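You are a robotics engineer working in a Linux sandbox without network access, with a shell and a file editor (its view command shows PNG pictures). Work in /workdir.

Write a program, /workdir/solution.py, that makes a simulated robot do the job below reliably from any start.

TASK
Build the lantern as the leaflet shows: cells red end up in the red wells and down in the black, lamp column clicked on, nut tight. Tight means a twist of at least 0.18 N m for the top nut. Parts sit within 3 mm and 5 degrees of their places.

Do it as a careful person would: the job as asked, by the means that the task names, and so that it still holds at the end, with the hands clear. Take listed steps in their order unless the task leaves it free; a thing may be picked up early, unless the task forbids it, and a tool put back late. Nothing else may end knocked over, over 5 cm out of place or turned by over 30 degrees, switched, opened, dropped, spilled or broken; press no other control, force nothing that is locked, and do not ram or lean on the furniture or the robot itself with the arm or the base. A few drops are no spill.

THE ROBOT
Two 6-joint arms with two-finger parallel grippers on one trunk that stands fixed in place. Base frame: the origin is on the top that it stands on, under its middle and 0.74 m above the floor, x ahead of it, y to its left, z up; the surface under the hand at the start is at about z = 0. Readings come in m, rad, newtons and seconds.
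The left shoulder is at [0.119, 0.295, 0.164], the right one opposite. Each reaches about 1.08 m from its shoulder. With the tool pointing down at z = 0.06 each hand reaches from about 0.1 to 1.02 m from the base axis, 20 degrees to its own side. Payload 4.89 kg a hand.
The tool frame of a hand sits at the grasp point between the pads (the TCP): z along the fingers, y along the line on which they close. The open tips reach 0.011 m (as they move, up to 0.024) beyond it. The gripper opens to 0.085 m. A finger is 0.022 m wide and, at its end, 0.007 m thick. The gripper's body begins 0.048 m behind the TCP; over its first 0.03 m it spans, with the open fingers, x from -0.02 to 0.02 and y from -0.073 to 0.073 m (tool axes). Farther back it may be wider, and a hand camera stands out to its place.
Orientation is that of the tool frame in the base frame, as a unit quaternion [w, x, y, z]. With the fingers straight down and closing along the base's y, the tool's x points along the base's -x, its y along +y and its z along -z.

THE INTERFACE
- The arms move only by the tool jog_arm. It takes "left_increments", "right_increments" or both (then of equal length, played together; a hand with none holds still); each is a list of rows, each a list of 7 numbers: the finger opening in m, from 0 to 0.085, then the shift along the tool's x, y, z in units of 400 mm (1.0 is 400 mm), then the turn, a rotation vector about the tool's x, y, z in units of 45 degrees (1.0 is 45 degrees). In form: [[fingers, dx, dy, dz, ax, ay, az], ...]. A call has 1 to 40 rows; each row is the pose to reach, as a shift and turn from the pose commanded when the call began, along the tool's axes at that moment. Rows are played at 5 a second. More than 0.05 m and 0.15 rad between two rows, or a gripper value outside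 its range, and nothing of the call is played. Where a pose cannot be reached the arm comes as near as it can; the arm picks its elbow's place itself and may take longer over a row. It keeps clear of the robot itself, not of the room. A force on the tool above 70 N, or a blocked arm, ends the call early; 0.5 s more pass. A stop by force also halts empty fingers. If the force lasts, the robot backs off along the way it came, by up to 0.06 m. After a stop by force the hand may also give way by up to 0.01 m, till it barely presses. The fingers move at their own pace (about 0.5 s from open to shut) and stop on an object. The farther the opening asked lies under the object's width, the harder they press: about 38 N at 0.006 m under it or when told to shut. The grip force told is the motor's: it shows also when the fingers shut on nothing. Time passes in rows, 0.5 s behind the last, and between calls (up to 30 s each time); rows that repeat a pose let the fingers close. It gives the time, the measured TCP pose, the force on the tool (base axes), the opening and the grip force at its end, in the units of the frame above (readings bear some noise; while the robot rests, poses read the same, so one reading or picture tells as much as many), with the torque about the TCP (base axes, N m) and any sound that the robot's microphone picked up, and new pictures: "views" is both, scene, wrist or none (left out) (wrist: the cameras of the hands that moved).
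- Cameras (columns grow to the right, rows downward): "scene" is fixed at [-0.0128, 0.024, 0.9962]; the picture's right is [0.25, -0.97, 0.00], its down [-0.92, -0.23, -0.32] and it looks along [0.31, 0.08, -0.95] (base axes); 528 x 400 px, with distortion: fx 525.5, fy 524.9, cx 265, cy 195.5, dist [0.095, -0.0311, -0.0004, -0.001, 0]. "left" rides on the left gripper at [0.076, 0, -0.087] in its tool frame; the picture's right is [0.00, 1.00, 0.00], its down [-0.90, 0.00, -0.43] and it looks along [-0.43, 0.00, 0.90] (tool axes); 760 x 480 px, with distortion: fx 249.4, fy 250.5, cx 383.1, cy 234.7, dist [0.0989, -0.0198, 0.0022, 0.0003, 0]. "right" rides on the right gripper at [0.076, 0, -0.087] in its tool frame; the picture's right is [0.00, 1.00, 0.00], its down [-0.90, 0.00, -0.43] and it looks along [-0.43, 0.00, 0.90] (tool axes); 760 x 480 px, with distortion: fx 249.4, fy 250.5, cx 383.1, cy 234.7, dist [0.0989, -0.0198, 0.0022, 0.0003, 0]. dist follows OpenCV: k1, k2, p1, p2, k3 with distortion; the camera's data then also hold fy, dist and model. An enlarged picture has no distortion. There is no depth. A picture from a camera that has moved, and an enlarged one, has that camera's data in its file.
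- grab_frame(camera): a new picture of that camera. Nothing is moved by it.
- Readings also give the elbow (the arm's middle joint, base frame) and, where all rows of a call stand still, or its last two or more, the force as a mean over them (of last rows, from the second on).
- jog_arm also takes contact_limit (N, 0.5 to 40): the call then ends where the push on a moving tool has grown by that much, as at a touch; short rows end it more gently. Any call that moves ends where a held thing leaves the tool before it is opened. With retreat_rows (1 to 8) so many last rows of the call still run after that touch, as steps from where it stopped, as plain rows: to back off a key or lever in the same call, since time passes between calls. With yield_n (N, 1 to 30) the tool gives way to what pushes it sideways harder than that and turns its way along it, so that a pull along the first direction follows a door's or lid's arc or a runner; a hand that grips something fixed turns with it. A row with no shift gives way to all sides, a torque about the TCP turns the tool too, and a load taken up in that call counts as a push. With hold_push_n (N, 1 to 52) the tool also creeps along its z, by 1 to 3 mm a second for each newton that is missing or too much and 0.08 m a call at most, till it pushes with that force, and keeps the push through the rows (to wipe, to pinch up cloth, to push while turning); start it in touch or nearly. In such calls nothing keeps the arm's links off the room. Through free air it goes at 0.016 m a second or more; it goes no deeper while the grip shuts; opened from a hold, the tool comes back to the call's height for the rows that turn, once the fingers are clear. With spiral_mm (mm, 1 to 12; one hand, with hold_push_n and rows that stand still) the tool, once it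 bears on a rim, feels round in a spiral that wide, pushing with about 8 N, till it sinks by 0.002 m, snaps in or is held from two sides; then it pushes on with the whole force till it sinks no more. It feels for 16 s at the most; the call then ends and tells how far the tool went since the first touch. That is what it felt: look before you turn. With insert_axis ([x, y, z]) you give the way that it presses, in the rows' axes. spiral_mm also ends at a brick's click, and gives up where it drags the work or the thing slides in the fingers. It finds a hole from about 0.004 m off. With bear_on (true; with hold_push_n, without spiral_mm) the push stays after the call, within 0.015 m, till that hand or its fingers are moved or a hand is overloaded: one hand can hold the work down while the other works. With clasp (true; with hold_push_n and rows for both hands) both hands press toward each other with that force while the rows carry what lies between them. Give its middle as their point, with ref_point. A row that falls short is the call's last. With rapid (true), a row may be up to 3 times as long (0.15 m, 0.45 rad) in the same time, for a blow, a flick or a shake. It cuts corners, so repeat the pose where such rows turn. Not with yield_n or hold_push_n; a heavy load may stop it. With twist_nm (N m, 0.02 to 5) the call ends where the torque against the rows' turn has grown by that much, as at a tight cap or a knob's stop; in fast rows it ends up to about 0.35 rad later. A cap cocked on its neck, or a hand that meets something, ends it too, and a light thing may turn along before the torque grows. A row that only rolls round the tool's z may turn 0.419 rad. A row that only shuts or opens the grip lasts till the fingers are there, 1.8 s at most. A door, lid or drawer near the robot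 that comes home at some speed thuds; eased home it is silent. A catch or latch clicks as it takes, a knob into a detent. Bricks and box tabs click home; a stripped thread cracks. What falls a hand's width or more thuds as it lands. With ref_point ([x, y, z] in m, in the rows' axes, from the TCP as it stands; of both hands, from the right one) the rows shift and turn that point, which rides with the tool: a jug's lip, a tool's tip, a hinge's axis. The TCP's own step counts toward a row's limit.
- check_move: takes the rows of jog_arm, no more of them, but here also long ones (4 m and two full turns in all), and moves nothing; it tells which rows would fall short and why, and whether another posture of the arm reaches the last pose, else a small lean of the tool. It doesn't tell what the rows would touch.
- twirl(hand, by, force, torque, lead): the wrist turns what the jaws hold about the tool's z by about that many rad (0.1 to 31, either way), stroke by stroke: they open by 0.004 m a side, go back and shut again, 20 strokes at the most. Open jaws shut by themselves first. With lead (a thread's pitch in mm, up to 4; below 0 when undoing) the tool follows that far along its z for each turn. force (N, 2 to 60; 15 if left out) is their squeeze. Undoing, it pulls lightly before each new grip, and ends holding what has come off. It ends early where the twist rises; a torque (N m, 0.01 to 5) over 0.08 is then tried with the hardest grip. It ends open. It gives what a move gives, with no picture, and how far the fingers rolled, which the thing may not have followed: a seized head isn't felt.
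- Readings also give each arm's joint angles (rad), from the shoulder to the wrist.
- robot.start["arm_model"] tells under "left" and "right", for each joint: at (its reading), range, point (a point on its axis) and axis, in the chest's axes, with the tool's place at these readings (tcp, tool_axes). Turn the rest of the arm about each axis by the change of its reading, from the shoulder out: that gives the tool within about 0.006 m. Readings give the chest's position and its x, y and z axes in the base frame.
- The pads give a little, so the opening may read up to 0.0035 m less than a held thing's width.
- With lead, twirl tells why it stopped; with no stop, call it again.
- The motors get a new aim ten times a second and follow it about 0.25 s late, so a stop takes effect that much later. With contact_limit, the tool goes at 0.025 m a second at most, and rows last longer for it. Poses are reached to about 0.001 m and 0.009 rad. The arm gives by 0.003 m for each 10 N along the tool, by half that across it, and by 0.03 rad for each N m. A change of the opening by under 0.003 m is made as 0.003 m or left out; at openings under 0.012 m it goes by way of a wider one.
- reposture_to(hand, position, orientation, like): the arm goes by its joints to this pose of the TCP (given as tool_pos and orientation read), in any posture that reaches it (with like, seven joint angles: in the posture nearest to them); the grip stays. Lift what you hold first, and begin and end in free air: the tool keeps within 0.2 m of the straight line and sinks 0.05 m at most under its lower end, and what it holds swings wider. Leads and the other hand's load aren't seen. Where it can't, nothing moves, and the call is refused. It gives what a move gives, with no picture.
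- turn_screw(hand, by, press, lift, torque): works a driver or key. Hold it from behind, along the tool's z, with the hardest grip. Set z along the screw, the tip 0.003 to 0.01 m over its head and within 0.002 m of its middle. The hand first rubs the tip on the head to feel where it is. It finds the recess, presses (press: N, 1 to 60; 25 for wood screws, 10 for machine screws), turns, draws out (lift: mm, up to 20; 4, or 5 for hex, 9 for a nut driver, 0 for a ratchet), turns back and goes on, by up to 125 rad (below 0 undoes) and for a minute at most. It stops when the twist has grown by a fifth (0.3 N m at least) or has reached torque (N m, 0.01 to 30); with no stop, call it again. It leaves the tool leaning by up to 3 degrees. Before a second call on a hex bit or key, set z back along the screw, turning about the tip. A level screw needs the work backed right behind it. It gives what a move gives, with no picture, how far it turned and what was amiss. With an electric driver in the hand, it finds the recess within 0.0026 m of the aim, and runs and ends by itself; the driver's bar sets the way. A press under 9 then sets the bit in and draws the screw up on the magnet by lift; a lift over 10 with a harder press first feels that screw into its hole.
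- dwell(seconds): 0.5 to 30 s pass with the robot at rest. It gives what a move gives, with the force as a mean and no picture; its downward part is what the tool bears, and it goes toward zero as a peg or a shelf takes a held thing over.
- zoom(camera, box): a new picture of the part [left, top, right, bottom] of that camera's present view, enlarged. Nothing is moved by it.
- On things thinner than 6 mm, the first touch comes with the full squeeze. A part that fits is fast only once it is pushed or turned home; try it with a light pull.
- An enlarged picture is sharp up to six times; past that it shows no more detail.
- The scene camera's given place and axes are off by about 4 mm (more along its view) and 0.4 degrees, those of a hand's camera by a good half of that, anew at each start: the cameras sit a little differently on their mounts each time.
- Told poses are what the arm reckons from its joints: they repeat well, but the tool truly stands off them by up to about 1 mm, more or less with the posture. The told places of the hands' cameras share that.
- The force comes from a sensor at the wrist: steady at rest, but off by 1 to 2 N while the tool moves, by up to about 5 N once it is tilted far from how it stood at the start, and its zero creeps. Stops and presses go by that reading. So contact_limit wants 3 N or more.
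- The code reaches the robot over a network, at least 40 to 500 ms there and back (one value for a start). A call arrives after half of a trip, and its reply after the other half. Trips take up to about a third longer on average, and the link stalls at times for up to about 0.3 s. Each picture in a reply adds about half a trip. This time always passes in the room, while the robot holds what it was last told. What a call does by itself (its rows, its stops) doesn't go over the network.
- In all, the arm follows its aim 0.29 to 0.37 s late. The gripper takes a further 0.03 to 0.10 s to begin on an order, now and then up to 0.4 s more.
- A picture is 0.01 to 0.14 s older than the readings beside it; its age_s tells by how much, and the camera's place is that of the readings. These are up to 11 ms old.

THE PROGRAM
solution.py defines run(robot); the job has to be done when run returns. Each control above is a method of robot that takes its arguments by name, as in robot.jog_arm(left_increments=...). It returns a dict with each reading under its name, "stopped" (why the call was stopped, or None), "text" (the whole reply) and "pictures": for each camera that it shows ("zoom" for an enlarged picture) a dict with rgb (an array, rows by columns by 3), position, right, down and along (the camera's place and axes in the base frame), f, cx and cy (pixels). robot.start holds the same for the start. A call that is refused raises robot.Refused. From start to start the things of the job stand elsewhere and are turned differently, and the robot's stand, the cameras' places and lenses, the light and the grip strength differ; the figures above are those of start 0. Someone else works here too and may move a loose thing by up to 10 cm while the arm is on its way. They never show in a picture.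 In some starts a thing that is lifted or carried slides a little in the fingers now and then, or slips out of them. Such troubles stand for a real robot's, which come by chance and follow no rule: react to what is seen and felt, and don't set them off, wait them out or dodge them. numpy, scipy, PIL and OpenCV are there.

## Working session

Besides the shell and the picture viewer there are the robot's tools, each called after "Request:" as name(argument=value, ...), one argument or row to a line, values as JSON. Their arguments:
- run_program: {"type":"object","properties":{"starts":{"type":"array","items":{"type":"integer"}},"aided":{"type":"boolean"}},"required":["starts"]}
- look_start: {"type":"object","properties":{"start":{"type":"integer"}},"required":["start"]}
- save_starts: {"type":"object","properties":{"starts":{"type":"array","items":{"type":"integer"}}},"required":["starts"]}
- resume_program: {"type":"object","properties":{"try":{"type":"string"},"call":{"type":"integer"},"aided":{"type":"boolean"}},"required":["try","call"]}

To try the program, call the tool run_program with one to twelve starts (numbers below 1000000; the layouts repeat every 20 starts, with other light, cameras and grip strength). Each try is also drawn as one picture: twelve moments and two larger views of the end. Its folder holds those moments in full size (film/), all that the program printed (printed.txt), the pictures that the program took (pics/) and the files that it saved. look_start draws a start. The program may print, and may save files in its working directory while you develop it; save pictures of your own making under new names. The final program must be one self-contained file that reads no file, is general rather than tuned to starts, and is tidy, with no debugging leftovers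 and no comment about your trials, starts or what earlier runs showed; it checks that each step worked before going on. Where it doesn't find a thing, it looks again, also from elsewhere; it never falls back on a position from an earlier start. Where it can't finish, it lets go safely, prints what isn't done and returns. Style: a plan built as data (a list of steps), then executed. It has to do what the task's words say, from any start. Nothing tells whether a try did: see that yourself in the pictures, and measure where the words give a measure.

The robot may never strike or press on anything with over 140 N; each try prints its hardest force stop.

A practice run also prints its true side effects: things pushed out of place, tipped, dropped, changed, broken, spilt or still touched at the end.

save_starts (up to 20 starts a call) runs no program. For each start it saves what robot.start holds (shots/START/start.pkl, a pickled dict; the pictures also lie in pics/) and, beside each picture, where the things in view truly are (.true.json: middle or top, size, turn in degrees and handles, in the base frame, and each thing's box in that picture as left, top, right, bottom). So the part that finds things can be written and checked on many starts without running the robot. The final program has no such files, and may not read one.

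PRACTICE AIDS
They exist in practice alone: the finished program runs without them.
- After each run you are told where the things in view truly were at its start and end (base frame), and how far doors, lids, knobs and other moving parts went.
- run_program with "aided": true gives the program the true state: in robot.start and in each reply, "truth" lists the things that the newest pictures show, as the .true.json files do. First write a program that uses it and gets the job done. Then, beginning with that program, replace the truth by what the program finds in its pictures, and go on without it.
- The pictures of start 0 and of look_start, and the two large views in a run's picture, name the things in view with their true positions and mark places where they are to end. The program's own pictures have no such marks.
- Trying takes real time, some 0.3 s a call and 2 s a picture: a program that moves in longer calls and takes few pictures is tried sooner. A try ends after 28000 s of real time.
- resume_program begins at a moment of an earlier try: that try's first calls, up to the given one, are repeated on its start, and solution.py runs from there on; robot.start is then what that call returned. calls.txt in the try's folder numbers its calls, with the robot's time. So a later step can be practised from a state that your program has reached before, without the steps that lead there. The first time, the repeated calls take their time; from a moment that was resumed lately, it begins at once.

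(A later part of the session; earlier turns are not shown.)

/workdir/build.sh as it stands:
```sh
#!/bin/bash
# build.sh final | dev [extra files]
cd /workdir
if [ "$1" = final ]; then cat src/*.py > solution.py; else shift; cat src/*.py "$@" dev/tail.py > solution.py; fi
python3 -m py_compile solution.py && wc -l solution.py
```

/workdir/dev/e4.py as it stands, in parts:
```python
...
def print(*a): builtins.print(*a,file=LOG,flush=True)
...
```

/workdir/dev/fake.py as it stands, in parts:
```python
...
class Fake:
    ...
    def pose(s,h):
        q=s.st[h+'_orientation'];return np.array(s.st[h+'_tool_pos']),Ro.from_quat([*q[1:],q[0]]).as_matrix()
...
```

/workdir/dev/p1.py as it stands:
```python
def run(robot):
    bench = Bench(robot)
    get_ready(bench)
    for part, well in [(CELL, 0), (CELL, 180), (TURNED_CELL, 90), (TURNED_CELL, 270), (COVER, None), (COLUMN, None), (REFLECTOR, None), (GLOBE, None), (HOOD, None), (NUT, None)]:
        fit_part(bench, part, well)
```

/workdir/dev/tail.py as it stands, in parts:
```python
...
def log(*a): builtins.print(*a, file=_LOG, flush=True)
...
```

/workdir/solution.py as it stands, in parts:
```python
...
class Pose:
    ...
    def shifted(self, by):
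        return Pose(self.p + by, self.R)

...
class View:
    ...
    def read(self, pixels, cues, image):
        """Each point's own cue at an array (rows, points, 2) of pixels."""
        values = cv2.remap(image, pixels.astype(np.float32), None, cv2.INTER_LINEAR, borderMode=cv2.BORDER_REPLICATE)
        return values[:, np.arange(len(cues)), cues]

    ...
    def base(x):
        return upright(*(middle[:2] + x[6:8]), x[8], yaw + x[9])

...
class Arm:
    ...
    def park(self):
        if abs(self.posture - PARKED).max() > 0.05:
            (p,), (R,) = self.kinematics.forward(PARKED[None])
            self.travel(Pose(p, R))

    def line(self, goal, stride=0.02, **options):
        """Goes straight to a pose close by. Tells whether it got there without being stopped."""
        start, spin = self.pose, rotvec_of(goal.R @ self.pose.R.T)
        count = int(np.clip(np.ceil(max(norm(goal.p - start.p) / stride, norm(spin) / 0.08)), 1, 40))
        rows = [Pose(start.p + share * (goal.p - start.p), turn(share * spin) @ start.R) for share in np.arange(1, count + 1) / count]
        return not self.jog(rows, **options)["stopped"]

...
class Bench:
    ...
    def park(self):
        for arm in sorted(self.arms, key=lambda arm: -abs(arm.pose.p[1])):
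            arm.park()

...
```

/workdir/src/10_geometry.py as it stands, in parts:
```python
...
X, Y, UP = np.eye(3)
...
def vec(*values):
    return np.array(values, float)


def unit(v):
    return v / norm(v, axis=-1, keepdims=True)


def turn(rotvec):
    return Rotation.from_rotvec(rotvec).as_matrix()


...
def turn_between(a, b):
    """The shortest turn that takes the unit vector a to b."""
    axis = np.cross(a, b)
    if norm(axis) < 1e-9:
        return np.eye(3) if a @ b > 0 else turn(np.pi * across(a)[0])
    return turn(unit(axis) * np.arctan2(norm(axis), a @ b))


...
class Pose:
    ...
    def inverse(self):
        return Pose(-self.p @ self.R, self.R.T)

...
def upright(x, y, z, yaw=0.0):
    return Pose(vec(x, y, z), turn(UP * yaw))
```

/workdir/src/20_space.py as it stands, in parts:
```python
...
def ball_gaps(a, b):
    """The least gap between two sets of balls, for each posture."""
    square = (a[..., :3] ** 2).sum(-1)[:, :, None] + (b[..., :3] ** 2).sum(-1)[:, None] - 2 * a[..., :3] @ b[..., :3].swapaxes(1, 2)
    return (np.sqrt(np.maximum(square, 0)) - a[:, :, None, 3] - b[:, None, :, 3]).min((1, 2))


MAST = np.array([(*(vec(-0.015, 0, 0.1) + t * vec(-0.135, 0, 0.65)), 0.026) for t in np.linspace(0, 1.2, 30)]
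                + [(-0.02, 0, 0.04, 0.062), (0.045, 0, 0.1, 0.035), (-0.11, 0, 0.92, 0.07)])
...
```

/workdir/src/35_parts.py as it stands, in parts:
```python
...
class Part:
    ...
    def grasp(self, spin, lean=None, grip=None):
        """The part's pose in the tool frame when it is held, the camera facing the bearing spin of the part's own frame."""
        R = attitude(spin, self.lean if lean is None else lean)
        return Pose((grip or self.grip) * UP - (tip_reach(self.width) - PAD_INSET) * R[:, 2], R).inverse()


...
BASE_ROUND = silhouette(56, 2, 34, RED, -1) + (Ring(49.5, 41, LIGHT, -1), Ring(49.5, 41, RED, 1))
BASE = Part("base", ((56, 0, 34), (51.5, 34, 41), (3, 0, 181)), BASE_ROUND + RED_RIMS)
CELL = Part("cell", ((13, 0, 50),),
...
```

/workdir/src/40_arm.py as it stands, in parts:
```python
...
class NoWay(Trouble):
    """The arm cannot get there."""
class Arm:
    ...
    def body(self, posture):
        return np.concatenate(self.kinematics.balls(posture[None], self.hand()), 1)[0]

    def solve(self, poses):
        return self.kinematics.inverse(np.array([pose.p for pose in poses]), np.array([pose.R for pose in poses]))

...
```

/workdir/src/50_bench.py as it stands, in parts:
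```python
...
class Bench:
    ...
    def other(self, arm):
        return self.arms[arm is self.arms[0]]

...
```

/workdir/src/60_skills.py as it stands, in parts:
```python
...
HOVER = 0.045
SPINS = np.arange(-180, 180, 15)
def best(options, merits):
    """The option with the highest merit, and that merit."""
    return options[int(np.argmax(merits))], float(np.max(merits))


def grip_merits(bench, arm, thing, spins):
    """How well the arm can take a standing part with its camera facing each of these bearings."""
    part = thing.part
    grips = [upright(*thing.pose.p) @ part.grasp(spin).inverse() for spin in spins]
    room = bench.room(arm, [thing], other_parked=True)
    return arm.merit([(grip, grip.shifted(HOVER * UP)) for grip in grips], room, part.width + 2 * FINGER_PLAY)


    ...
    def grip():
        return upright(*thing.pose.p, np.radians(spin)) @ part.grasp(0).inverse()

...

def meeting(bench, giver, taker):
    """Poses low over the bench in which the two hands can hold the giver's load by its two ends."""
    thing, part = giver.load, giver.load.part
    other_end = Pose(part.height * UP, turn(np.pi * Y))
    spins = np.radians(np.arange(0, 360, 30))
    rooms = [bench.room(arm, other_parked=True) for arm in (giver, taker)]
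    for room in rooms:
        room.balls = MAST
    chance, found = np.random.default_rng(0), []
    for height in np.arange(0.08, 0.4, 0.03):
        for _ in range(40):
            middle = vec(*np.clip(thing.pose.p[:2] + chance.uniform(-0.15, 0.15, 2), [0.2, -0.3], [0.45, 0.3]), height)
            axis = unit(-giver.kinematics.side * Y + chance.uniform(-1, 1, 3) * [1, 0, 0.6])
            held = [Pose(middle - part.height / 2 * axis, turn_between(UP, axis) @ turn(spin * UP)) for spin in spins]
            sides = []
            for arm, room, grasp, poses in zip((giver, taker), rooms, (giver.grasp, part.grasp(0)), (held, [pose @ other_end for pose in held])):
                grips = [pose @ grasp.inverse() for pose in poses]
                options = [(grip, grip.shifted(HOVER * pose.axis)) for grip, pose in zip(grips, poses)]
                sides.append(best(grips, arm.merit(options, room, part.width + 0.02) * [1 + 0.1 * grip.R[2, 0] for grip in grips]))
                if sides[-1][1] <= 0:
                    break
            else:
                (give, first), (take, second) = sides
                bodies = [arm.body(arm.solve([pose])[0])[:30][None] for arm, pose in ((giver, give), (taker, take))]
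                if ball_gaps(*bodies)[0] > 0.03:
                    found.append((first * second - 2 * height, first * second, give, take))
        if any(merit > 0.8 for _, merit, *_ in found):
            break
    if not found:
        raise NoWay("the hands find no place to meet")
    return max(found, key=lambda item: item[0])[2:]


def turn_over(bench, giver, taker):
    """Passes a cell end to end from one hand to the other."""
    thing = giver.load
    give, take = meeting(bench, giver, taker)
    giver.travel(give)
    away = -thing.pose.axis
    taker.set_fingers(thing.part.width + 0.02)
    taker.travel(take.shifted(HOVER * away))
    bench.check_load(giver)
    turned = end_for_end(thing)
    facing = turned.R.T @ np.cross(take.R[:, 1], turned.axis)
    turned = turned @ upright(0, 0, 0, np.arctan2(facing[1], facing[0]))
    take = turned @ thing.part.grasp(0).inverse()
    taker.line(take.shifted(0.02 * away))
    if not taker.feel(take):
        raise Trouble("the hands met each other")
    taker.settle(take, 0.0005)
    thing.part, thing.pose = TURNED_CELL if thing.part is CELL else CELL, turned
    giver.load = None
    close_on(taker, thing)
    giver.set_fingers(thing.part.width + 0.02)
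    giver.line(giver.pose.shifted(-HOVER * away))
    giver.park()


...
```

```bash
cd /workdir && cat > dev/dry.py <<'E'
import sys,os,pickle,time,numpy as np
sys.path.insert(0,'/workdir/dev')
from fake import Fake
L=pickle.load(open('/workdir/dev/layouts.pkl','rb'))
NAMES={'base':'lantern base','cell':'lantern cell','cover':'cell cover','lamp column':'lamp column','reflector':'reflector cone','globe':'lantern globe','hood':'lantern hood','nut':'top nut'}
class F2(Fake):
    def jog_arm(s,**k):
        old={h:s.st[h+'_finger_gap'] for h in('left','right')}
        st=super().jog_arm(**k)
        for h in old:
            if h+'_increments' in k:
                g=k[h+'_increments'][-1][0]
                for w in (0.026,0.032,0.021,0.04,0.0575,0.03,0.0295):
                    if abs(g-(w-s.G['SQUEEZE']))<1e-6: st[h+'_finger_gap']=w-0.001
        return st
def go(n):
    d=f'/tmp/fk/{n}';os.makedirs(d,exist_ok=True);os.chdir(d)
    G={'__name__':'sol'};import types;m=types.ModuleType('sol');sys.modules['sol']=m;G=m.__dict__;exec(compile(open('/workdir/solution.py').read(),'solution.py','exec'),G)
    B=G['Bench'];up=G['upright'];T=L[n]
    def leaflet(s):
        t=[t for t in T if 'leaflet' in t['name']][0];p=up(*t['centre'][:2],0,np.radians(t['yaw']+90));s.leaflet=p.shifted(-0.0965*p.R[:,0])
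    def survey(s):
        s.park();used=[]
        if s.base.pose: return
        for th in [s.base]+s.parts:
            t=[t for t in T if t['name']==NAMES[th.part.name] and not any(t is u for u in used)][0];used.append(t)
            th.pose=up(*t['centre'][:2],0 if th is s.base else 0.006,np.radians(t['yaw']+45))
    B.find_leaflet=leaflet;B.survey=survey
    for k in dir(B):
        if k.startswith('check_') or k=='calibrate': setattr(B,k,lambda *a,**k:None)
    def press(arm,f):
        arm.line(arm.pose.shifted(G['UP']*(arm.load.part.seat-arm.load.pose.p[2])))
    G['press']=press
    if os.path.exists('/workdir/dev/drypatch.py'): exec(open('/workdir/dev/drypatch.py').read(),G)
    f=F2(n,G);t=time.time();G['run'](f)
    lines=open('log.txt').read().split('\n')
    return f"{n} calls {f.calls} rows {f.rows} {time.time()-t:.0f}s "+' '.join(l.split()[1][0] for l in lines if l.strip().startswith(('pick ','set_in ')))+' '+' '.join(l.split('[')[1].split()[-1].strip(']') for l in lines if l.strip().startswith('meeting'))+' '+' / '.join([l.strip() for l in lines if '!!' in l][:3])
if __name__=='__main__':
    from multiprocessing import Pool
    with Pool(2) as p:
        for r in p.imap(go,[int(a) for a in sys.argv[1:]] or range(20)): print(r,flush=True)
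E
./build.sh dev dev/p1.py; export OMP_NUM_THREADS=1 OPENBLAS_NUM_THREADS=1; python3 dev/dry.py 0 9; grep -v '#' /tmp/fk/0/log.txt | head -80
```

```text
1259 solution.py
0 calls 65 rows 441 2s r r r r l r r 148.78 180.96 !! route the left arm has no room where it should go / !! turn_over the left arm has no room where it should go / !! fit_part the left arm has no room where it should go
9 calls 169 rows 1077 2s r r r r r l r l l l l l l l l l l l l l 184.04 180.96 
CRASH  [self.pose]
                 ~~~~~~~~~~^^^^^^
  File "solution.py", line 1215, in g
    try: r = f(*a, **k)
             ~^^^^^^^^^
  File "solution.py", line 713, in route
    raise NoWay(f"the {self.name} arm has no room where it should go")
sol.NoWay: the left arm has no room where it should go

route left 1 legs cpu0.0
route right 1 legs cpu0.0
fit_part cell 0
  pick right cell -174.0
    route right 1 legs cpu0.0
    feel right True None cpu0.0
  set_in right 0 -174.0
    route right 2 legs cpu0.0
    feel right True [280.93  88.92   2.  ] tilt[0. 0.] cpu0.0
  let_go right
fit_part cell 180
  pick right cell 38.0
    route right 1 legs cpu0.0
    feel right True None cpu0.0
  set_in right 180 38.0
    route right 2 legs cpu0.1
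    feel right True [235.07  53.08   2.  ] tilt[0. 0.] cpu0.0
  let_go right
fit_part cell 90
  pick left cell -90.0
    route right 1 legs cpu0.0
    route left 1 legs cpu0.0
    feel left True None cpu0.0
  turn_over left right
    meeting left right [320.8  326.4  148.78][-0.11 -0.92 -0.38] [328.77 258.12 143.69][-0.12  0.94 -0.31] cpu0.4
    route left 1 legs cpu0.0
    route right 1 legs cpu0.0
    feel right True None cpu0.0
    route left 1 legs cpu0.0
  set_in right 90 -52.0
    route right 1 legs cpu0.0
    feel right True [240.08  93.93   2.  ] tilt[-0. -0.] cpu0.0
  let_go right
fit_part cell 270
  pick right cell 90.0
    route right 1 legs cpu0.0
    feel right True None cpu0.0
  turn_over right left
    meeting right left [228.47 270.33 180.96][ 0.39  0.78 -0.49] [266.65 326.85 173.45][-0.53 -0.79 -0.31] cpu0.6
    route right 1 legs cpu0.0
      !! route the left arm has no room where it should go
    !! turn_over the left arm has no room where it should go
  !! fit_part the left arm has no room where it should go
Traceback (most recent call last):
  File "solution.py", line 1257, in run
    try: _run(Spy(robot))
         ~~~~^^^^^^^^^^^^
  File "solution.py", line 1179, in run
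    fit_part(bench, part, well)
    ~~~~~~~~^^^^^^^^^^^^^^^^^^^
  File "solution.py", line 1215, in g
    try: r = f(*a, **k)
             ~^^^^^^^^^
  File "solution.py", line 1158, in fit_part
    turn_over(bench, picker, arm)
    ~~~~~~~~~^^^^^^^^^^^^^^^^^^^^
  File "solution.py", line 1215, in g
    try: r = f(*a, **k)
             ~^^^^^^^^^
  File "solution.py", line 1098, in turn_over
    taker.travel(take.shifted(HOVER * away))
    ~~~~~~~~~~~~^^^^^^^^^^^^^^^^^^^^^^^^^^^^
  File "solution.py", line 747, in travel
    legs, rows = self.route(goal), [self.pose]
                 ~~~~~~~~~~^^^^^^
  File "solution.py", line 1215, in g
    try: r = f(*a, **k)
             ~^^^^^^^^^
  File "solution.py", line 713, in route
    raise NoWay(f"the {self.name} arm has no room where it should go")
sol.NoWay: the left arm has no room where it should go
```

```bash
cd /workdir && wc -l src/* && python3 - <<'E'
p='src/60_skills.py';s=open(p).read()
a=s.index("def meeting");b=s.index("def turn_over")
s=s[:a]+'''def meeting(bench, giver, taker):
    """Poses low over the bench in which the two hands can hold the giver's load by its two ends."""
    thing, part = giver.load, giver.load.part
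    other_end = Pose(part.height * UP, turn(np.pi * Y))
    room = replace(bench.room(giver), balls=MAST)

    def hold(arm, grasp, pose):
        """The best grip on a part with this axis, the same grip drawn back, and their merit."""
        grips = [pose @ upright(0, 0, 0, spin) @ grasp.inverse() for spin in np.radians(SPINS[::2])]
        options = [(grip, grip.shifted(HOVER * pose.axis)) for grip in grips]
        return best(options, arm.merit(options, room, part.width + 0.02) * [0.9 + 0.1 * grip.R[2, 0] for grip in grips])

    chance, found = np.random.default_rng(0), []
    for height in np.arange(0.08, 0.4, 0.025):
        for _ in range(40):
            middle = vec(*np.clip(thing.pose.p[:2] + chance.uniform(-0.15, 0.15, 2), [0.2, -0.3], [0.45, 0.3]), height)
            axis = unit(-giver.kinematics.side * Y + chance.uniform(-1, 1, 3) * [1, 0, 0.6])
            pose = Pose(middle - part.height / 2 * axis, turn_between(UP, axis))
            (give, first), (take, second) = hold(giver, giver.grasp, pose), hold(taker, part.grasp(0), pose @ other_end)
            if first * second > 0:
                bodies = [np.array([arm.body(q) for q in arm.solve(poses)]) for arm, poses in ((giver, give), (taker, take[::-1]))]
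                merit = first * second * np.clip(ball_gaps(*bodies).min() / 0.01 - 1, 0, 1)
                if merit > 0:
                    found.append((merit - 2 * height, merit, give[0], take[0]))
        if any(merit > 0.7 for _, merit, *_ in found):
            break
    if not found:
        raise NoWay("the hands find no place to meet")
    return max(found, key=lambda item: item[0])[2:]


'''+s[b:]
open(p,'w').write(s)
E
cat > dev/drypatch.py <<'E'
_sf=seat_facing
def seat_facing(bench,arm,part,well,near=None):
    r=_sf(bench,arm,part,well,near);log('SEAT',arm.name,part.name,well,round(r[0]),round(r[1],2));return r
_pk=pick
def pick(bench,arm,thing,facing):
    log('GRIP',arm.name,thing.part.name,grip_merits(bench,arm,thing,SPINS).max().round(2),grip_merits(bench,bench.other(arm),thing,SPINS).max().round(2));return _pk(bench,arm,thing,facing)
E
./build.sh dev dev/p1.py; export OMP_NUM_THREADS=1 OPENBLAS_NUM_THREADS=1; python3 dev/dry.py 2>&1 | grep -E '^[0-9]+ calls'; for i in $(seq 0 19); do echo $i $(grep SEAT /tmp/fk/$i/log.txt | awk '{printf "%s ", $NF}') '|' $(grep GRIP /tmp/fk/$i/log.txt | awk '{printf "%s ", $(NF-1)}'); done
```

```text
   94 src/10_geometry.py
  143 src/20_space.py
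  259 src/30_vision.py
  116 src/35_parts.py
  202 src/40_arm.py
  154 src/50_bench.py
  206 src/60_skills.py
 1174 total
1257 solution.py
0 calls 175 rows 1219 3s r r r r l r r l l l l l r r l l l l r r 138.78  
1 calls 168 rows 1014 3s r r l l r l r l l l l l l l l l l l l l 165.96 157.38 
2 calls 180 rows 1277 3s l l r r l r r l l l l l r r l l l l r r 185.21 165.96 
3 calls 171 rows 1051 3s r r r r r l r l l l l l r r l l l l l l 163.58 163.58 
4 calls 172 rows 1112 3s l l l l l r l r l l l l l l l l l l l l 183.54 185.21 
5 calls 181 rows 1342 3s r r l l l r l r l l l l r r l l l l r r 138.78 156.16 
6 calls 178 rows 1277 3s r r r r r l r l l l l l r r l l l l r r  163.58 
7 calls 172 rows 1110 3s r r r r l r r l l l l l r r l l l l l l 156.13 163.58 
8 calls 177 rows 1211 2s r r r r l r l r l l l l r r l l l l l l 156.16 105.54 
9 calls 169 rows 1084 3s r r r r r l r l l l l l l l l l l l l l 195.03 165.96 
10 calls 173 rows 1097 3s r r r r r l r l l l l l r r l l l l l l 165.96  
11 calls 176 rows 1143 3s r r r r r l r l l l l l r r l l l l r r 163.58 165.96 
12 calls 173 rows 1188 3s r r r r r l l r l l l l r r l l l l r r  138.78 
13 calls 174 rows 1137 3s r r r r r l r l l l l l r r l l l l l l 163.58 134.68 
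14 calls 178 rows 1336 3s r r l l l r l r l l l l r r l l l l r r 136.85 180.53 
15 calls 175 rows 1162 3s r r l l r l l r l l l l r r l l l l l l 163.58 146.86 
16 calls 174 rows 1128 3s r r r r r l r l l l l l r r l l l l l l 165.96  
17 calls 175 rows 1135 3s r r r r r l r l l l l l r r l l l l l l 165.96  
18 calls 175 rows 1161 3s l l l l l r r l l l l l r r l l l l r r 149.18 163.58 
19 calls 172 rows 1120 3s r r r r r l l r l l l l r r l l l l l l 163.58 105.54 
0 0.22 0.21 0.22 0.22 0.14 0.22 0.21 0.22 1.0 1.0 1.0 1.0 1.0 1.0 1.0 1.0 1.0 1.0 1.0 1.0 | 1.0 1.0 0.97 1.0 1.0 1.0 1.0 1.0 1.0 1.0
1 0.22 0.22 0.22 0.22 0.22 0.21 0.22 0.22 1.0 1.0 1.0 1.0 1.0 1.0 1.0 1.0 1.0 1.0 1.0 1.0 | 1.0 1.0 1.0 1.0 1.0 1.0 1.0 1.0 1.0 1.0
2 0.22 0.18 0.22 0.22 0.22 0.22 0.22 0.22 1.0 1.0 1.0 1.0 1.0 1.0 1.0 1.0 1.0 1.0 1.0 1.0 | 0.99 1.0 1.0 1.0 1.0 1.0 1.0 1.0 1.0 1.0
3 0.19 0.22 0.22 0.22 0.22 0.22 0.22 0.22 1.0 1.0 1.0 1.0 1.0 1.0 1.0 1.0 1.0 1.0 1.0 1.0 | 1.0 1.0 1.0 1.0 1.0 1.0 1.0 1.0 1.0 1.0
4 0.22 0.22 0.22 0.18 0.21 0.22 0.21 0.21 1.0 1.0 1.0 1.0 1.0 1.0 1.0 1.0 1.0 1.0 1.0 1.0 | 1.0 1.0 1.0 1.0 1.0 1.0 1.0 1.0 1.0 1.0
5 0.22 0.22 0.22 0.21 0.21 0.22 0.17 0.22 1.0 1.0 1.0 1.0 1.0 1.0 1.0 1.0 1.0 1.0 1.0 1.0 | 1.0 1.0 1.0 0.94 1.0 1.0 1.0 1.0 1.0 1.0
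6 0.2 0.22 0.15 0.22 0.22 0.21 0.22 0.22 1.0 1.0 1.0 1.0 1.0 1.0 1.0 1.0 1.0 1.0 1.0 1.0 | 1.0 1.0 1.0 1.0 1.0 1.0 1.0 1.0 1.0 1.0
7 0.21 0.22 0.22 0.22 0.22 0.22 0.22 0.22 1.0 1.0 1.0 1.0 1.0 1.0 1.0 1.0 1.0 1.0 1.0 1.0 | 1.0 1.0 1.0 1.0 1.0 1.0 1.0 1.0 1.0 1.0
8 0.22 0.22 0.22 0.22 0.22 0.22 0.22 0.22 1.0 1.0 1.0 1.0 1.0 1.0 1.0 1.0 1.0 1.0 1.0 1.0 | 1.0 1.0 1.0 1.0 1.0 1.0 1.0 1.0 1.0 1.0
9 0.21 0.21 0.21 0.22 0.22 0.21 0.22 0.18 1.0 1.0 1.0 1.0 1.0 1.0 1.0 1.0 1.0 1.0 1.0 1.0 | 1.0 1.0 1.0 1.0 1.0 1.0 1.0 1.0 1.0 1.0
10 0.19 0.22 0.21 0.22 0.22 0.21 0.22 0.21 1.0 1.0 1.0 1.0 1.0 1.0 1.0 1.0 1.0 1.0 1.0 1.0 | 1.0 1.0 1.0 1.0 1.0 1.0 1.0 1.0 1.0 1.0
11 0.22 0.22 0.22 0.22 0.22 0.21 0.22 0.22 1.0 1.0 1.0 1.0 1.0 1.0 1.0 1.0 1.0 1.0 1.0 1.0 | 1.0 1.0 1.0 1.0 1.0 1.0 1.0 1.0 1.0 1.0
12 0.22 0.22 0.22 0.22 0.22 0.22 0.17 0.22 1.0 1.0 1.0 1.0 1.0 1.0 1.0 1.0 1.0 1.0 1.0 1.0 | 1.0 1.0 1.0 0.98 1.0 1.0 1.0 1.0 1.0 1.0
13 0.22 0.22 0.22 0.22 0.22 0.22 0.22 0.22 1.0 1.0 1.0 1.0 1.0 1.0 1.0 1.0 1.0 1.0 1.0 1.0 | 1.0 1.0 1.0 1.0 1.0 1.0 1.0 1.0 1.0 1.0
14 0.22 0.22 0.22 0.21 0.21 0.22 0.14 0.22 1.0 1.0 1.0 1.0 1.0 1.0 1.0 1.0 1.0 1.0 1.0 1.0 | 1.0 1.0 1.0 0.84 1.0 1.0 1.0 1.0 1.0 1.0
15 0.22 0.22 0.22 0.21 0.22 0.22 0.22 0.22 1.0 1.0 1.0 1.0 1.0 1.0 1.0 1.0 1.0 1.0 1.0 1.0 | 1.0 1.0 1.0 1.0 1.0 1.0 1.0 1.0 1.0 1.0
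16 0.21 0.22 0.19 0.22 0.22 0.21 0.22 0.21 1.0 1.0 1.0 1.0 1.0 1.0 1.0 1.0 1.0 1.0 1.0 1.0 | 1.0 1.0 1.0 1.0 1.0 1.0 1.0 1.0 1.0 1.0
17 0.21 0.22 0.19 0.22 0.22 0.21 0.22 0.21 1.0 1.0 1.0 1.0 1.0 1.0 1.0 1.0 1.0 1.0 1.0 1.0 | 1.0 1.0 1.0 1.0 1.0 1.0 1.0 1.0 1.0 1.0
18 0.22 0.2 0.22 0.2 0.21 0.22 0.22 0.22 1.0 1.0 1.0 1.0 1.0 1.0 1.0 1.0 1.0 1.0 1.0 1.0 | 1.0 1.0 1.0 1.0 1.0 1.0 1.0 1.0 1.0 1.0
19 0.22 0.22 0.18 0.22 0.22 0.21 0.22 0.22 1.0 1.0 1.0 1.0 1.0 1.0 1.0 1.0 1.0 1.0 1.0 1.0 | 1.0 1.0 1.0 1.0 1.0 1.0 1.0 1.0 1.0 1.0
```

```bash
cd /workdir && sed -i 's/(51.5, 34, 41), (3, 0, 181))/(51.5, 34, 37), (3, 0, 181))/' src/35_parts.py && ./build.sh dev dev/p1.py && python3 dev/dry.py 0 && grep SEAT /tmp/fk/0/log.txt | head -8
```

```text
1257 solution.py
0 calls 175 rows 1218 3s r r r r l r r l l l l l r r l l l l r r 138.78  
SEAT left cell 0 -142 0.55
SEAT right cell 0 -174 0.53
SEAT left cell 180 38 0.55
SEAT right cell 180 38 0.55
SEAT left cell 90 -12 0.34
SEAT right cell 90 -52 0.55
SEAT left cell 270 88 0.51
SEAT right cell 270 128 0.55
```

Request:
run_program(
  starts=[0],
  aided=true,
)

```text
start 0: the program ran to its end; ended at 291 s after 168 calls; force stops 0; side effects: none; picture: runs/010_start0/film.png
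truly, at the start (base frame, m): lantern base middle [0.258, 0.071, 0.091], turned -7.0 degrees; lantern cell middle [0.21, 0.335, 0.031], turned 180.0 degrees; lantern cell middle [0.21, 0.275, 0.031], turned 180.0 degrees; lantern cell middle [0.27, 0.335, 0.031], turned 180.0 degrees; lantern cell middle [0.27, 0.275, 0.031], turned 180.0 degrees; cell cover middle [0.237, -0.092, 0.032], turned 180.0 degrees; reflector cone middle [0.24, 0.22, 0.014], turned 180.0 degrees; lantern globe middle [0.235, -0.215, 0.044], turned 180.0 degrees; lantern hood middle [0.361, -0.13, 0.022], turned 180.0 degrees; lamp column middle [0.33, 0.335, 0.026], turned 180.0 degrees; top nut middle [0.33, 0.235, 0.014], turned 180.0 degrees; blue shorts middle [0.371, 0.591, 0.034], its own corners (two of the hem, then the upper outer ends) [[0.382, 0.637, 0.001], [0.252, 0.628, 0.001], [0.253, 0.523, 0.005], [0.401, 0.498, 0.002]], the middle of its top edge [0.295, 0.571, 0.001], 18% lying open; lantern leaflet middle [0.579, 0.132, 0.133], turned -82.0 degrees; cell tray middle [0.27, 0.28, 0.007], turned -90.0 degrees; globe tray middle [0.295, -0.15, 0.007], turned -90.0 degrees
truly, at the end (base frame, m): lantern base middle [0.259, 0.071, 0.091], turned -7.0 degrees; lantern cell middle [0.281, 0.087, 0.049], turned 59.0 degrees; lantern cell middle [0.241, 0.056, 0.052], turned 177.0 degrees; lantern cell middle [0.277, 0.05, 0.052], turned 36.0 degrees; lantern cell middle [0.237, 0.097, 0.053], turned -174.0 degrees; cell cover middle [0.237, -0.092, 0.032], turned 180.0 degrees; reflector cone middle [0.24, 0.22, 0.014], turned 180.0 degrees; lantern globe middle [0.235, -0.215, 0.044], turned 180.0 degrees; lantern hood middle [0.361, -0.13, 0.022], turned 180.0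 degrees; lamp column middle [0.33, 0.335, 0.026], turned 180.0 degrees; top nut middle [0.33, 0.235, 0.014], turned 180.0 degrees; globe tray middle [0.295, -0.15, 0.007], turned -90.0 degrees; cell tray middle [0.27, 0.28, 0.007], turned -90.0 degrees; lantern leaflet middle [0.579, 0.132, 0.133], turned -82.0 degrees
CRASH t(bench, part, well)
    ~~~~~~~~^^^^^^^^^^^^^^^^^^^
  File "solution.py", line 1213, in g
    try: r = f(*a, **k)
             ~^^^^^^^^^
  File "solution.py", line 1153, in fit_part
    raise Trouble(f"no {part.name} is in sight and in reach")
<run_path>.Trouble: no cover is in sight and in reach
```

```bash
cd /workdir && grep -v route runs/010_start0/log.txt | cut -c1-230 | sed 's/stopped in row \([0-9]*\) .*changed by.*/STOP\1/' | sed -n '1,200p' | grep -v "^      #[0-9] \|^      #[12][0-9] " | head -110
```

```text
find_leaflet [488. 116.   0.] tilt[0. 0.] cpu2.4
survey base [253.  64.  -0.] | cover [240. -92.   6.] | hood [ 364. -130.    6.] | globe [ 238. -215.    6.] | cell [265. 329.   6.] | cell [205. 269.   6.] | cell [265. 269.   6.] | cell [205. 329.   6.] | nut [325. 229.   6.] | 
calibrate left [1.36 1.77 2.39] level -0.09 [258.57  70.34   0.  ] tilt[0. 0.] cpu0.9
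      #31 t64 jog_arm r x12  p[211.2  87.  247.7] F[0.6 0.3 0. ] T[-3.  8.  0.] gap85.1/0.1  {"right joints allow a turn about the tool's z of": [4.712, -1.222]}
      #33 t70 jog_arm r x24  p[245.7  67.3 252.1] F[ 0.   0.2 -0.2] T[-5. -3. -1.] gap85.1/0.2  {"right joints allow a turn about the tool's z of": [1.92, -4.014]}
      #34 t73 jog_arm r x11  p[261.   57.9 253.3] F[ 0.2  0.1 -0.3] T[-3.  0. -1.] gap85.1/0.1  {"right joints allow a turn about the tool's z of": [0.698, -5.411]}
      #36 t76 jog_arm r x12  p[190.6  70.1 344.1] F[ 0.9 -0.2 -0.5] T[ 4. 11. -1.] gap85.1/0.1  {"right joints allow a turn about the tool's z of": [1.92, -4.014]}
calibrate right [ 0.3   0.74 -1.1 ] level -1.19 [258.99  71.75   0.  ] tilt[0. 0.] cpu0.9
      #38 t79 jog_arm r x10  p[ 279.8 -196.5  624.1] F[-0.1  0.2 -0.4] T[-2. -1. -1.] gap85.1/0.1  {"right joints allow a turn about the tool's z of": [2.618, -3.316]}
fit_part cell 0
  pick right cell -173.877
      #39 t81 jog_arm r x2  p[ 280.1 -196.5  624.1] F[ 0.2  0.3 -0.4] T[-3.  2. -1.] gap36.5/0.1  {"right joints allow a turn about the tool's z of": [2.618, -3.316]}
      #40 t87 jog_arm r x26  p[290.3 271.3 221.4] F[ 0.5 -0.8 -1.1] T[13. 10. -5.] gap36.5/0.0  {"right joints allow a turn about the tool's z of": [4.887, -1.047]}
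      #41 t89 jog_arm r x5  p[211.8 331.1 109.1] F[ 0.9 -0.8 -1.5] T[12. 19. -7.] gap36.5/0.0  {"right joints allow a turn about the tool's z of": [5.411, -0.698]}
    check_place right cell 0.015 pic#42 share 0.72 [209.76 335.79   6.01] tilt[0. 0.] cpu0.1
      #43 t90 jog_arm r x2  p[217.4 337.6  89.2] F[ 0.1 -0.5 -1.2] T[ 5.  7. -2.] gap36.5/0.1  {"right joints allow a turn about the tool's z of": [5.411, -0.698]}
      #44 t92 jog_arm r x7 {'contact_limit': 4.0} p[217.2 337.7  63.8] F[ 0.  -0.7 -1.6] T[ 7. 10. -3.] gap36.5/0.0  {"right joints allow a turn about the tool's z of": [5.411, -0.698]}
    feel right True None cpu0.0
    check_place right cell 0.004 pic#45 share 0.70 [209.09 335.65   6.03] tilt[0. 0.] cpu0.1
      #46 t94 jog_arm r x1  p[216.3 337.5  64.2] F[-0.2 -0.3 -1.1] T[ 7.  4. -1.] gap36.5/0.1  {"right joints allow a turn about the tool's z of": [5.411, -0.698]}
      #47 t94 jog_arm r x1  p[216.4 338.3  64. ] F[ 0.4 -0.3 -1.3] T[ 4. 11. -3.] gap36.5/0.2  {"right joints allow a turn about the tool's z of": [5.411, -0.698]}
      #48 t95 jog_arm r x1  p[216.5 337.7  63.8] F[ 0.2 -0.3 -2.1] T[ 1. 14. -4.] gap36.5/0.0  {"right joints allow a turn about the tool's z of": [5.411, -0.698]}
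      #49 t96 jog_arm r x1  p[216.4 337.6  63.8] F[ 0.6 -0.5 -1.7] T[ 5. 17. -4.] gap36.5/0.1  {"right joints allow a turn about the tool's z of": [5.411, -0.698]}
      #50 t97 jog_arm r x1  p[216.5 337.8  65.2] F[ 0.3 -0.1 -1.9] T[ 1. 15. -3.] gap36.5/0.0  {"right joints allow a turn about the tool's z of": [5.411, -0.698]}
      #51 t99 jog_arm r x2  p[216.7 337.7  65.2] F[ 0.2 -0.5 -1.9] T[ 5. 18. -5.] gap25.5/36.5  {"right joints allow a turn about the tool's z of": [5.411, -0.698]}
      #52 t101 jog_arm r x3  p[216.6 337.3  84.7] F[ 0.2 -0.5 -2.7] T[ 7. 12. -5.] gap25.5/37.0  {"right joints allow a turn about the tool's z of": [5.411, -0.698]}
  set_in right 0 -173.877
      #53 t105 jog_arm r x15  p[290.4  90.7 134.3] F[ 0.3  0.2 -2.7] T[-2. 16.  0.] gap25.5/37.8  {"right joints allow a turn about the tool's z of": [5.585, -0.524]}
    check_base right pic#54 share 0.83 [258.53  71.61   0.04] tilt[-0. -0.] yaw 38.3 cpu0.0
    check_load right pic#55 share 0.62 off[ 1.79 -0.09 -1.65] rot[ 0.31 -0.38  0.33] cpu0.1
      #56 t106 jog_arm r x1  p[290.8  91.  133.9] F[ 0.4  0.1 -2.4] T[-1. 14.  1.] gap25.5/36.8  {"right joints allow a turn about the tool's z of": [5.411, -0.524]}
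      #57 t107 jog_arm r x2  p[290.2  90.2 104.1] F[ 0.3 -0.3 -1.7] T[ 6. 10. -2.] gap25.5/37.0  {"right joints allow a turn about the tool's z of": [5.411, -0.524]}
    check_load right pic#58 share 0.66 off[ 3.01 -0.2  -2.84] rot[ 0.28 -0.61  0.33] cpu0.1
      #59 t108 jog_arm r x1  p[292.1  90.7 100. ] F[-0.3 -0.3 -2.3] T[ 4.  4. -1.] gap25.5/37.0  {"right joints allow a turn about the tool's z of": [5.411, -0.524]}
      #60 t110 jog_arm r x1  p[291.7  90.6 100. ] F[-0.2 -0.4 -2. ] T[ 6.  5. -1.] gap25.5/37.2  {"right joints allow a turn about the tool's z of": [5.411, -0.524]}
      #61 t111 jog_arm r x10 {'contact_limit': 4.0} p[291.4  90.6  95.2] F[ 0.7 -0.3 -1.1] T[10. 11. -4.] gap25.5/37.0 STOP4
    feel right False [281.04  89.88  34.19] tilt[-0.01 -0.03] cpu0.0
      #62 t112 jog_arm r x3 {'contact_limit': 12} p[290.9  90.5  94.9] F[ 0.1 -0.5 -1.4] T[10. 18. -3.] gap25.5/36.9 STOP3
    feel right 12 False [280.42  89.77  33.91] tilt[ 0.1  -0.03] cpu0.0
  press right 12 True [280.42  89.77  33.91] tilt[ 0.1  -0.03] cpu0.0
  let_go right
      #63 t114 jog_arm r x2  p[291.   90.5  94.9] F[ 0.5 -0.6 -1.5] T[10. 15. -4.] gap33.4/0.1  {"right joints allow a turn about the tool's z of": [5.411, -0.524]}
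      #64 t116 jog_arm r x7  p[291.4  89.5 229.9] F[ 0.5 -0.7 -2.2] T[10. 19. -7.] gap33.4/0.0  {"right joints allow a turn about the tool's z of": [5.411, -0.524]}
fit_part cell 180
  pick right cell 38.34
      #65 t117 jog_arm r x2  p[291.4  89.6 229.8] F[ 0.3 -0.5 -1.9] T[ 8. 15. -7.] gap36.5/0.1  {"right joints allow a turn about the tool's z of": [5.411, -0.524]}
      #66 t123 jog_arm r x26  p[198.1 265.5 109.6] F[0.7 1.1 1.4] T[-15.  16.  -4.] gap36.5/0.0  {"right joints allow a turn about the tool's z of": [0.175, -3.665]}
    check_place right cell 0.015 pic#67 share 0.87 [211.08 275.81   6.03] tilt[-0. -0.] cpu0.1
      #68 t124 jog_arm r x2  p[204.7 272.6  89.3] F[0.7 1.1 1.6] T[-15.  15.  -2.] gap36.5/0.0  {"right joints allow a turn about the tool's z of": [0.175, -3.665]}
      #69 t126 jog_arm r x7 {'contact_limit': 4.0} p[204.3 271.5  64.4] F[0.6 1.2 0.9] T[-18.  12.  -3.] gap36.5/0.2  {"right joints allow a turn about the tool's z of": [0.175, -3.665]}
    feel right True None cpu0.0
    check_place right cell 0.004 pic#70 share 0.79 [211.97 275.75   6.08] tilt[-0.   -0.01] cpu0.1
      #71 t128 jog_arm r x1  p[205.3 271.6  64.3] F[0.7 1.1 2.1] T[-18.  17.  -1.] gap36.5/0.0  {"right joints allow a turn about the tool's z of": [0.175, -3.665]}
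      #72 t129 jog_arm r x1  p[205.6 272.3  64.4] F[0.8 1.  0.9] T[-16.  12.   1.] gap36.5/0.0  {"right joints allow a turn about the tool's z of": [0.175, -3.665]}
      #73 t131 jog_arm r x2  p[205.7 272.2  64.3] F[0.6 1.4 1.2] T[-21.  11.  -2.] gap25.5/37.3  {"right joints allow a turn about the tool's z of": [0.175, -3.665]}
      #74 t132 jog_arm r x3  p[205.7 272.2  84.1] F[1.2 1.  0.1] T[-13.  18.   0.] gap25.5/37.5  {"right joints allow a turn about the tool's z of": [0.175, -3.665]}
  set_in right 180 38.34
      #75 t137 jog_arm r x21  p[229.3  49.6 132.2] F[1.  1.1 0.6] T[-17.  20.   2.] gap25.5/37.4  {"right joints allow a turn about the tool's z of": [2.618, -3.316]}
    check_base right pic#76 share 0.81 [259.12  71.3    0.11] tilt[-0. -0.] yaw 38.2 cpu0.1
    check_load right pic#77 share 0.64 off[ 1.56 -0.71 -1.58] rot[-0.03 -1.2  -0.08] cpu0.1
      #78 t139 jog_arm r x1  p[228.9  47.9 133.8] F[1.5 1.4 0.7] T[-22.  25.   1.] gap25.5/37.0  {"right joints allow a turn about the tool's z of": [2.618, -3.316]}
      #79 t140 jog_arm r x2  p[229.   48.4 104.3] F[0.9 1.3 0.6] T[-19.  16.   0.] gap25.5/36.7  {"right joints allow a turn about the tool's z of": [2.618, -3.316]}
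    check_load right pic#80 share 0.62 off[ 3.15 -0.77 -2.13] rot[ 0.03 -1.79 -0.11] cpu0.1
      #81 t141 jog_arm r x1  p[228.2  48.2  99.3] F[1.1 1.4 0.6] T[-18.  19.   1.] gap25.5/37.3  {"right joints allow a turn about the tool's z of": [2.618, -3.316]}
      #82 t142 jog_arm r x1  p[227.3  47.9  99.4] F[0.5 1.4 0.1] T[-19.  10.  -3.] gap25.5/37.3  {"right joints allow a turn about the tool's z of": [2.618, -3.316]}
      #83 t143 jog_arm r x1  p[228.   46.8  98.9] F[1.  1.4 0.3] T[-19.  16.  -1.] gap25.5/37.3  {"right joints allow a turn about the tool's z of": [2.618, -3.316]}
      #84 t144 jog_arm r x1  p[227.6  47.9 100. ] F[0.6 1.3 0.3] T[-20.  12.  -1.] gap25.5/37.1  {"right joints allow a turn about the tool's z of": [2.618, -3.316]}
      #85 t145 jog_arm r x1  p[227.7  47.9  99.9] F[ 0.7  1.3 -0.1] T[-17.  11.  -1.] gap25.5/36.9  {"right joints allow a turn about the tool's z of": [2.618, -3.316]}
      #86 t146 jog_arm r x10 {'contact_limit': 4.0} p[227.9  48.1  94.7] F[1.2 1.4 1.7] T[-14.  15.   3.] gap25.5/37.2 STOP4
    feel right False [236.29  54.33  34.23] tilt[ 0.07 -0.51] cpu0.0
      #87 t148 jog_arm r x3 {'contact_limit': 12} p[228.9  48.7  94.2] F[1.8 1.3 1.7] T[-14.  14.  -1.] gap25.5/37.3 STOP3
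    feel right 12 False [237.48  54.72  33.74] tilt[-0.12 -0.32] cpu0.0
  press right 12 True [237.48  54.72  33.74] tilt[-0.12 -0.32] cpu0.0
  let_go right
      #88 t149 jog_arm r x2  p[227.9  47.4  94.3] F[0.7 1.4 0.8] T[-18.  12.  -2.] gap33.4/0.0  {"right joints allow a turn about the tool's z of": [2.618, -3.316]}
      #89 t151 jog_arm r x7  p[228.2  47.6 229.7] F[1.2 1.  0.3] T[-13.  13.  -1.] gap33.4/0.0  {"right joints allow a turn about the tool's z of": [2.618, -3.316]}
fit_part cell 90
  pick left cell -90.0
      #90 t155 jog_arm r x12  p[ 278.2 -195.8  625.1] F[ 0.8  0.4 -0.8] T[-5. 14. -2.] gap33.4/0.0  {"right joints allow a turn about the tool's z of": [2.618, -3.316]}
      #91 t156 jog_arm l x2  p[279.5 196.9 625.2] F[ 0.6 -1.7 -0.2] T[24.  7.  1.] gap36.1/0.0  {"left joints allow a turn about the tool's z of": [3.316, -2.618]}
      #92 t161 jog_arm l x19  p[268.6 263.  109.9] F[ 2.3 -1.7  1.3] T[15. 27.  9.] gap36.1/0.0  {"left joints allow a turn about the tool's z of": [5.585, -0.524]}
    check_place left cell 0.015 pic#93 share 0.72 [270.21 275.51   6.01] tilt[0. 0.] cpu0.1
      #94 t162 jog_arm l x2  p[273.7 268.7  90.8] F[ 1.1 -1.1  0.1] T[14. 15.  4.] gap36.1/0.1  {"left joints allow a turn about the tool's z of": [5.411, -0.524]}
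      #95 t164 jog_arm l x7 {'contact_limit': 4.0} p[274.3 269.2  64.8] F[ 0.4 -2.1  0.5] T[23.  2. -2.] gap36.1/0.0  {"left joints allow a turn about the tool's z of": [5.411, -0.524]}
    feel left True None cpu0.0
    check_place left cell 0.004 pic#96 share 0.77 [269.99 276.64   6.02] tilt[ 0.01 -0.  ] cpu0.1
      #97 t166 jog_arm l x1  p[273.8 270.1  65.3] F[ 0.8 -2.3  0.3] T[28.  9.  0.] gap36.1/0.1  {"left joints allow a turn about the tool's z of": [5.411, -0.524]}
      #98 t167 jog_arm l x1  p[274.2 269.8  65.1] F[ 0.7 -2.   0.2] T[25. 10. -1.] gap36.1/0.1  {"left joints allow a turn about the tool's z of": [5.411, -0.524]}
      #99 t168 jog_arm l x1  p[273.  269.4  65.2] F[ 0.5 -1.7  0.1] T[22.  8. -1.] gap36.1/0.1  {"left joints allow a turn about the tool's z of": [5.411, -0.524]}
      #100 t169 jog_arm l x1  p[273.9 270.8  65.1] F[ 0.8 -1.4  0. ] T[18. 11.  1.] gap36.1/0.1  {"left joints allow a turn about the tool's z of": [5.411, -0.524]}
      #101 t170 jog_arm l x1  p[274.3 270.   65.1] F[ 1.  -1.2  0.5] T[13. 12.  3.] gap36.1/0.1  {"left joints allow a turn about the tool's z of": [5.411, -0.524]}
      #102 t171 jog_arm l x2  p[274.3 269.9  65.2] F[ 1.  -1.   0.6] T[10. 10.  3.] gap25.5/37.0  {"left joints allow a turn about the tool's z of": [5.411, -0.524]}
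      #103 t173 jog_arm l x3  p[274.1 269.9  84.9] F[ 1.1 -1.5 -1.2] T[19. 17.  2.] gap25.5/37.1  {"left joints allow a turn about the tool's z of": [5.411, -0.524]}
  turn_over left right
    meeting left right [321.19 328.07 138.7 ][-0.11 -0.92 -0.37] [328.55 259.64 133.69][-0.12  0.94 -0.31] cpu0.5
      #104 t178 jog_arm l x23  p[321.1 327.6 139.3] F[-1.  -1.3 -1.5] T[ 3. -7. 21.] gap25.5/36.8  {"left joints allow a turn about the tool's z of": [4.189, -1.745]}
      #105 t180 jog_arm r x2  p[ 278.6 -195.7  625. ] F[ 0.9  0.  -1.2] T[ 1. 14. -2.] gap46.4/0.1  {"right joints allow a turn about the tool's z of": [2.618, -3.316]}
      #106 t184 jog_arm r x17  p[337.7 215.8 127.9] F[1.4 3.4 1.4] T[-28.   6.  30.] gap46.4/0.1  {"right joints allow a turn about the tool's z of": [0.524, -5.411]}
    check_load left pic#107 share 0.48 off[ 4.41 -0.92 -1.85] rot[-0.36 -1.74 -0.46] cpu0.1
      #108 t186 jog_arm r x2  p[330.8 238.  125.7] F[1.3 3.4 1.5] T[-27.   4.  28.] gap46.4/0.2  {"right joints allow a turn about the tool's z of": [0.524, -5.585]}
      #109 t187 jog_arm r x5 {'contact_limit': 4.0} p[326.  256.8 128.3] F[1.2 3.3 1.3] T[-27.   3.  26.] gap46.4/0.1  {"right joints allow a turn about the tool's z of": [0.524, -5.585]}
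    feel right True None cpu0.0
      #110 t188 jog_arm r x1  p[325.7 257.4 128.2] F[1.4 3.2 1. ] T[-22.   6.  29.] gap46.4/0.0  {"right joints allow a turn about the tool's z of": [0.524, -5.585]}
      #111 t190 jog_arm r x2  p[327.  257.1 128.3] F[4.4 3.  1.3] T[-24.   7.  31.] gap25.8/37.3  {"right joints allow a turn about the tool's z of": [0.524, -5.585]}
      #112 t192 jog_arm l x2  p[321.2 328.  139. ] F[-1.1 -1.2 -0.6] T[ 3. -8. 24.] gap46.4/0.0  {"left joints allow a turn about the tool's z of": [4.189, -1.745]}
      #113 t193 jog_arm l x3  p[311.2 371.1 144.3] F[-0.9 -1.9 -0.2] T[12. -7. 17.] gap46.4/0.1  {"left joints allow a turn about the tool's z of": [4.014, -1.92]}
      #114 t198 jog_arm l x22  p[280.8 200.  625.8] F[ 0.9 -1.5  0.2] T[22. 11.  1.] gap46.4/0.1  {"left joints allow a turn about the tool's z of": [3.316, -2.618]}
  set_in right 90 -51.842
      #115 t203 jog_arm r x20  p[235.8  99.3 132.4] F[ 0.8 -0.1  0.2] T[ 4. 11. -3.] gap25.8/36.7  {"right joints allow a turn about the tool's z of": [0.873, -5.061]}
    check_base right pic#116 share 0.84 [258.28  70.88   0.13] tilt[-0. -0.] yaw 38.0 cpu0.0
```

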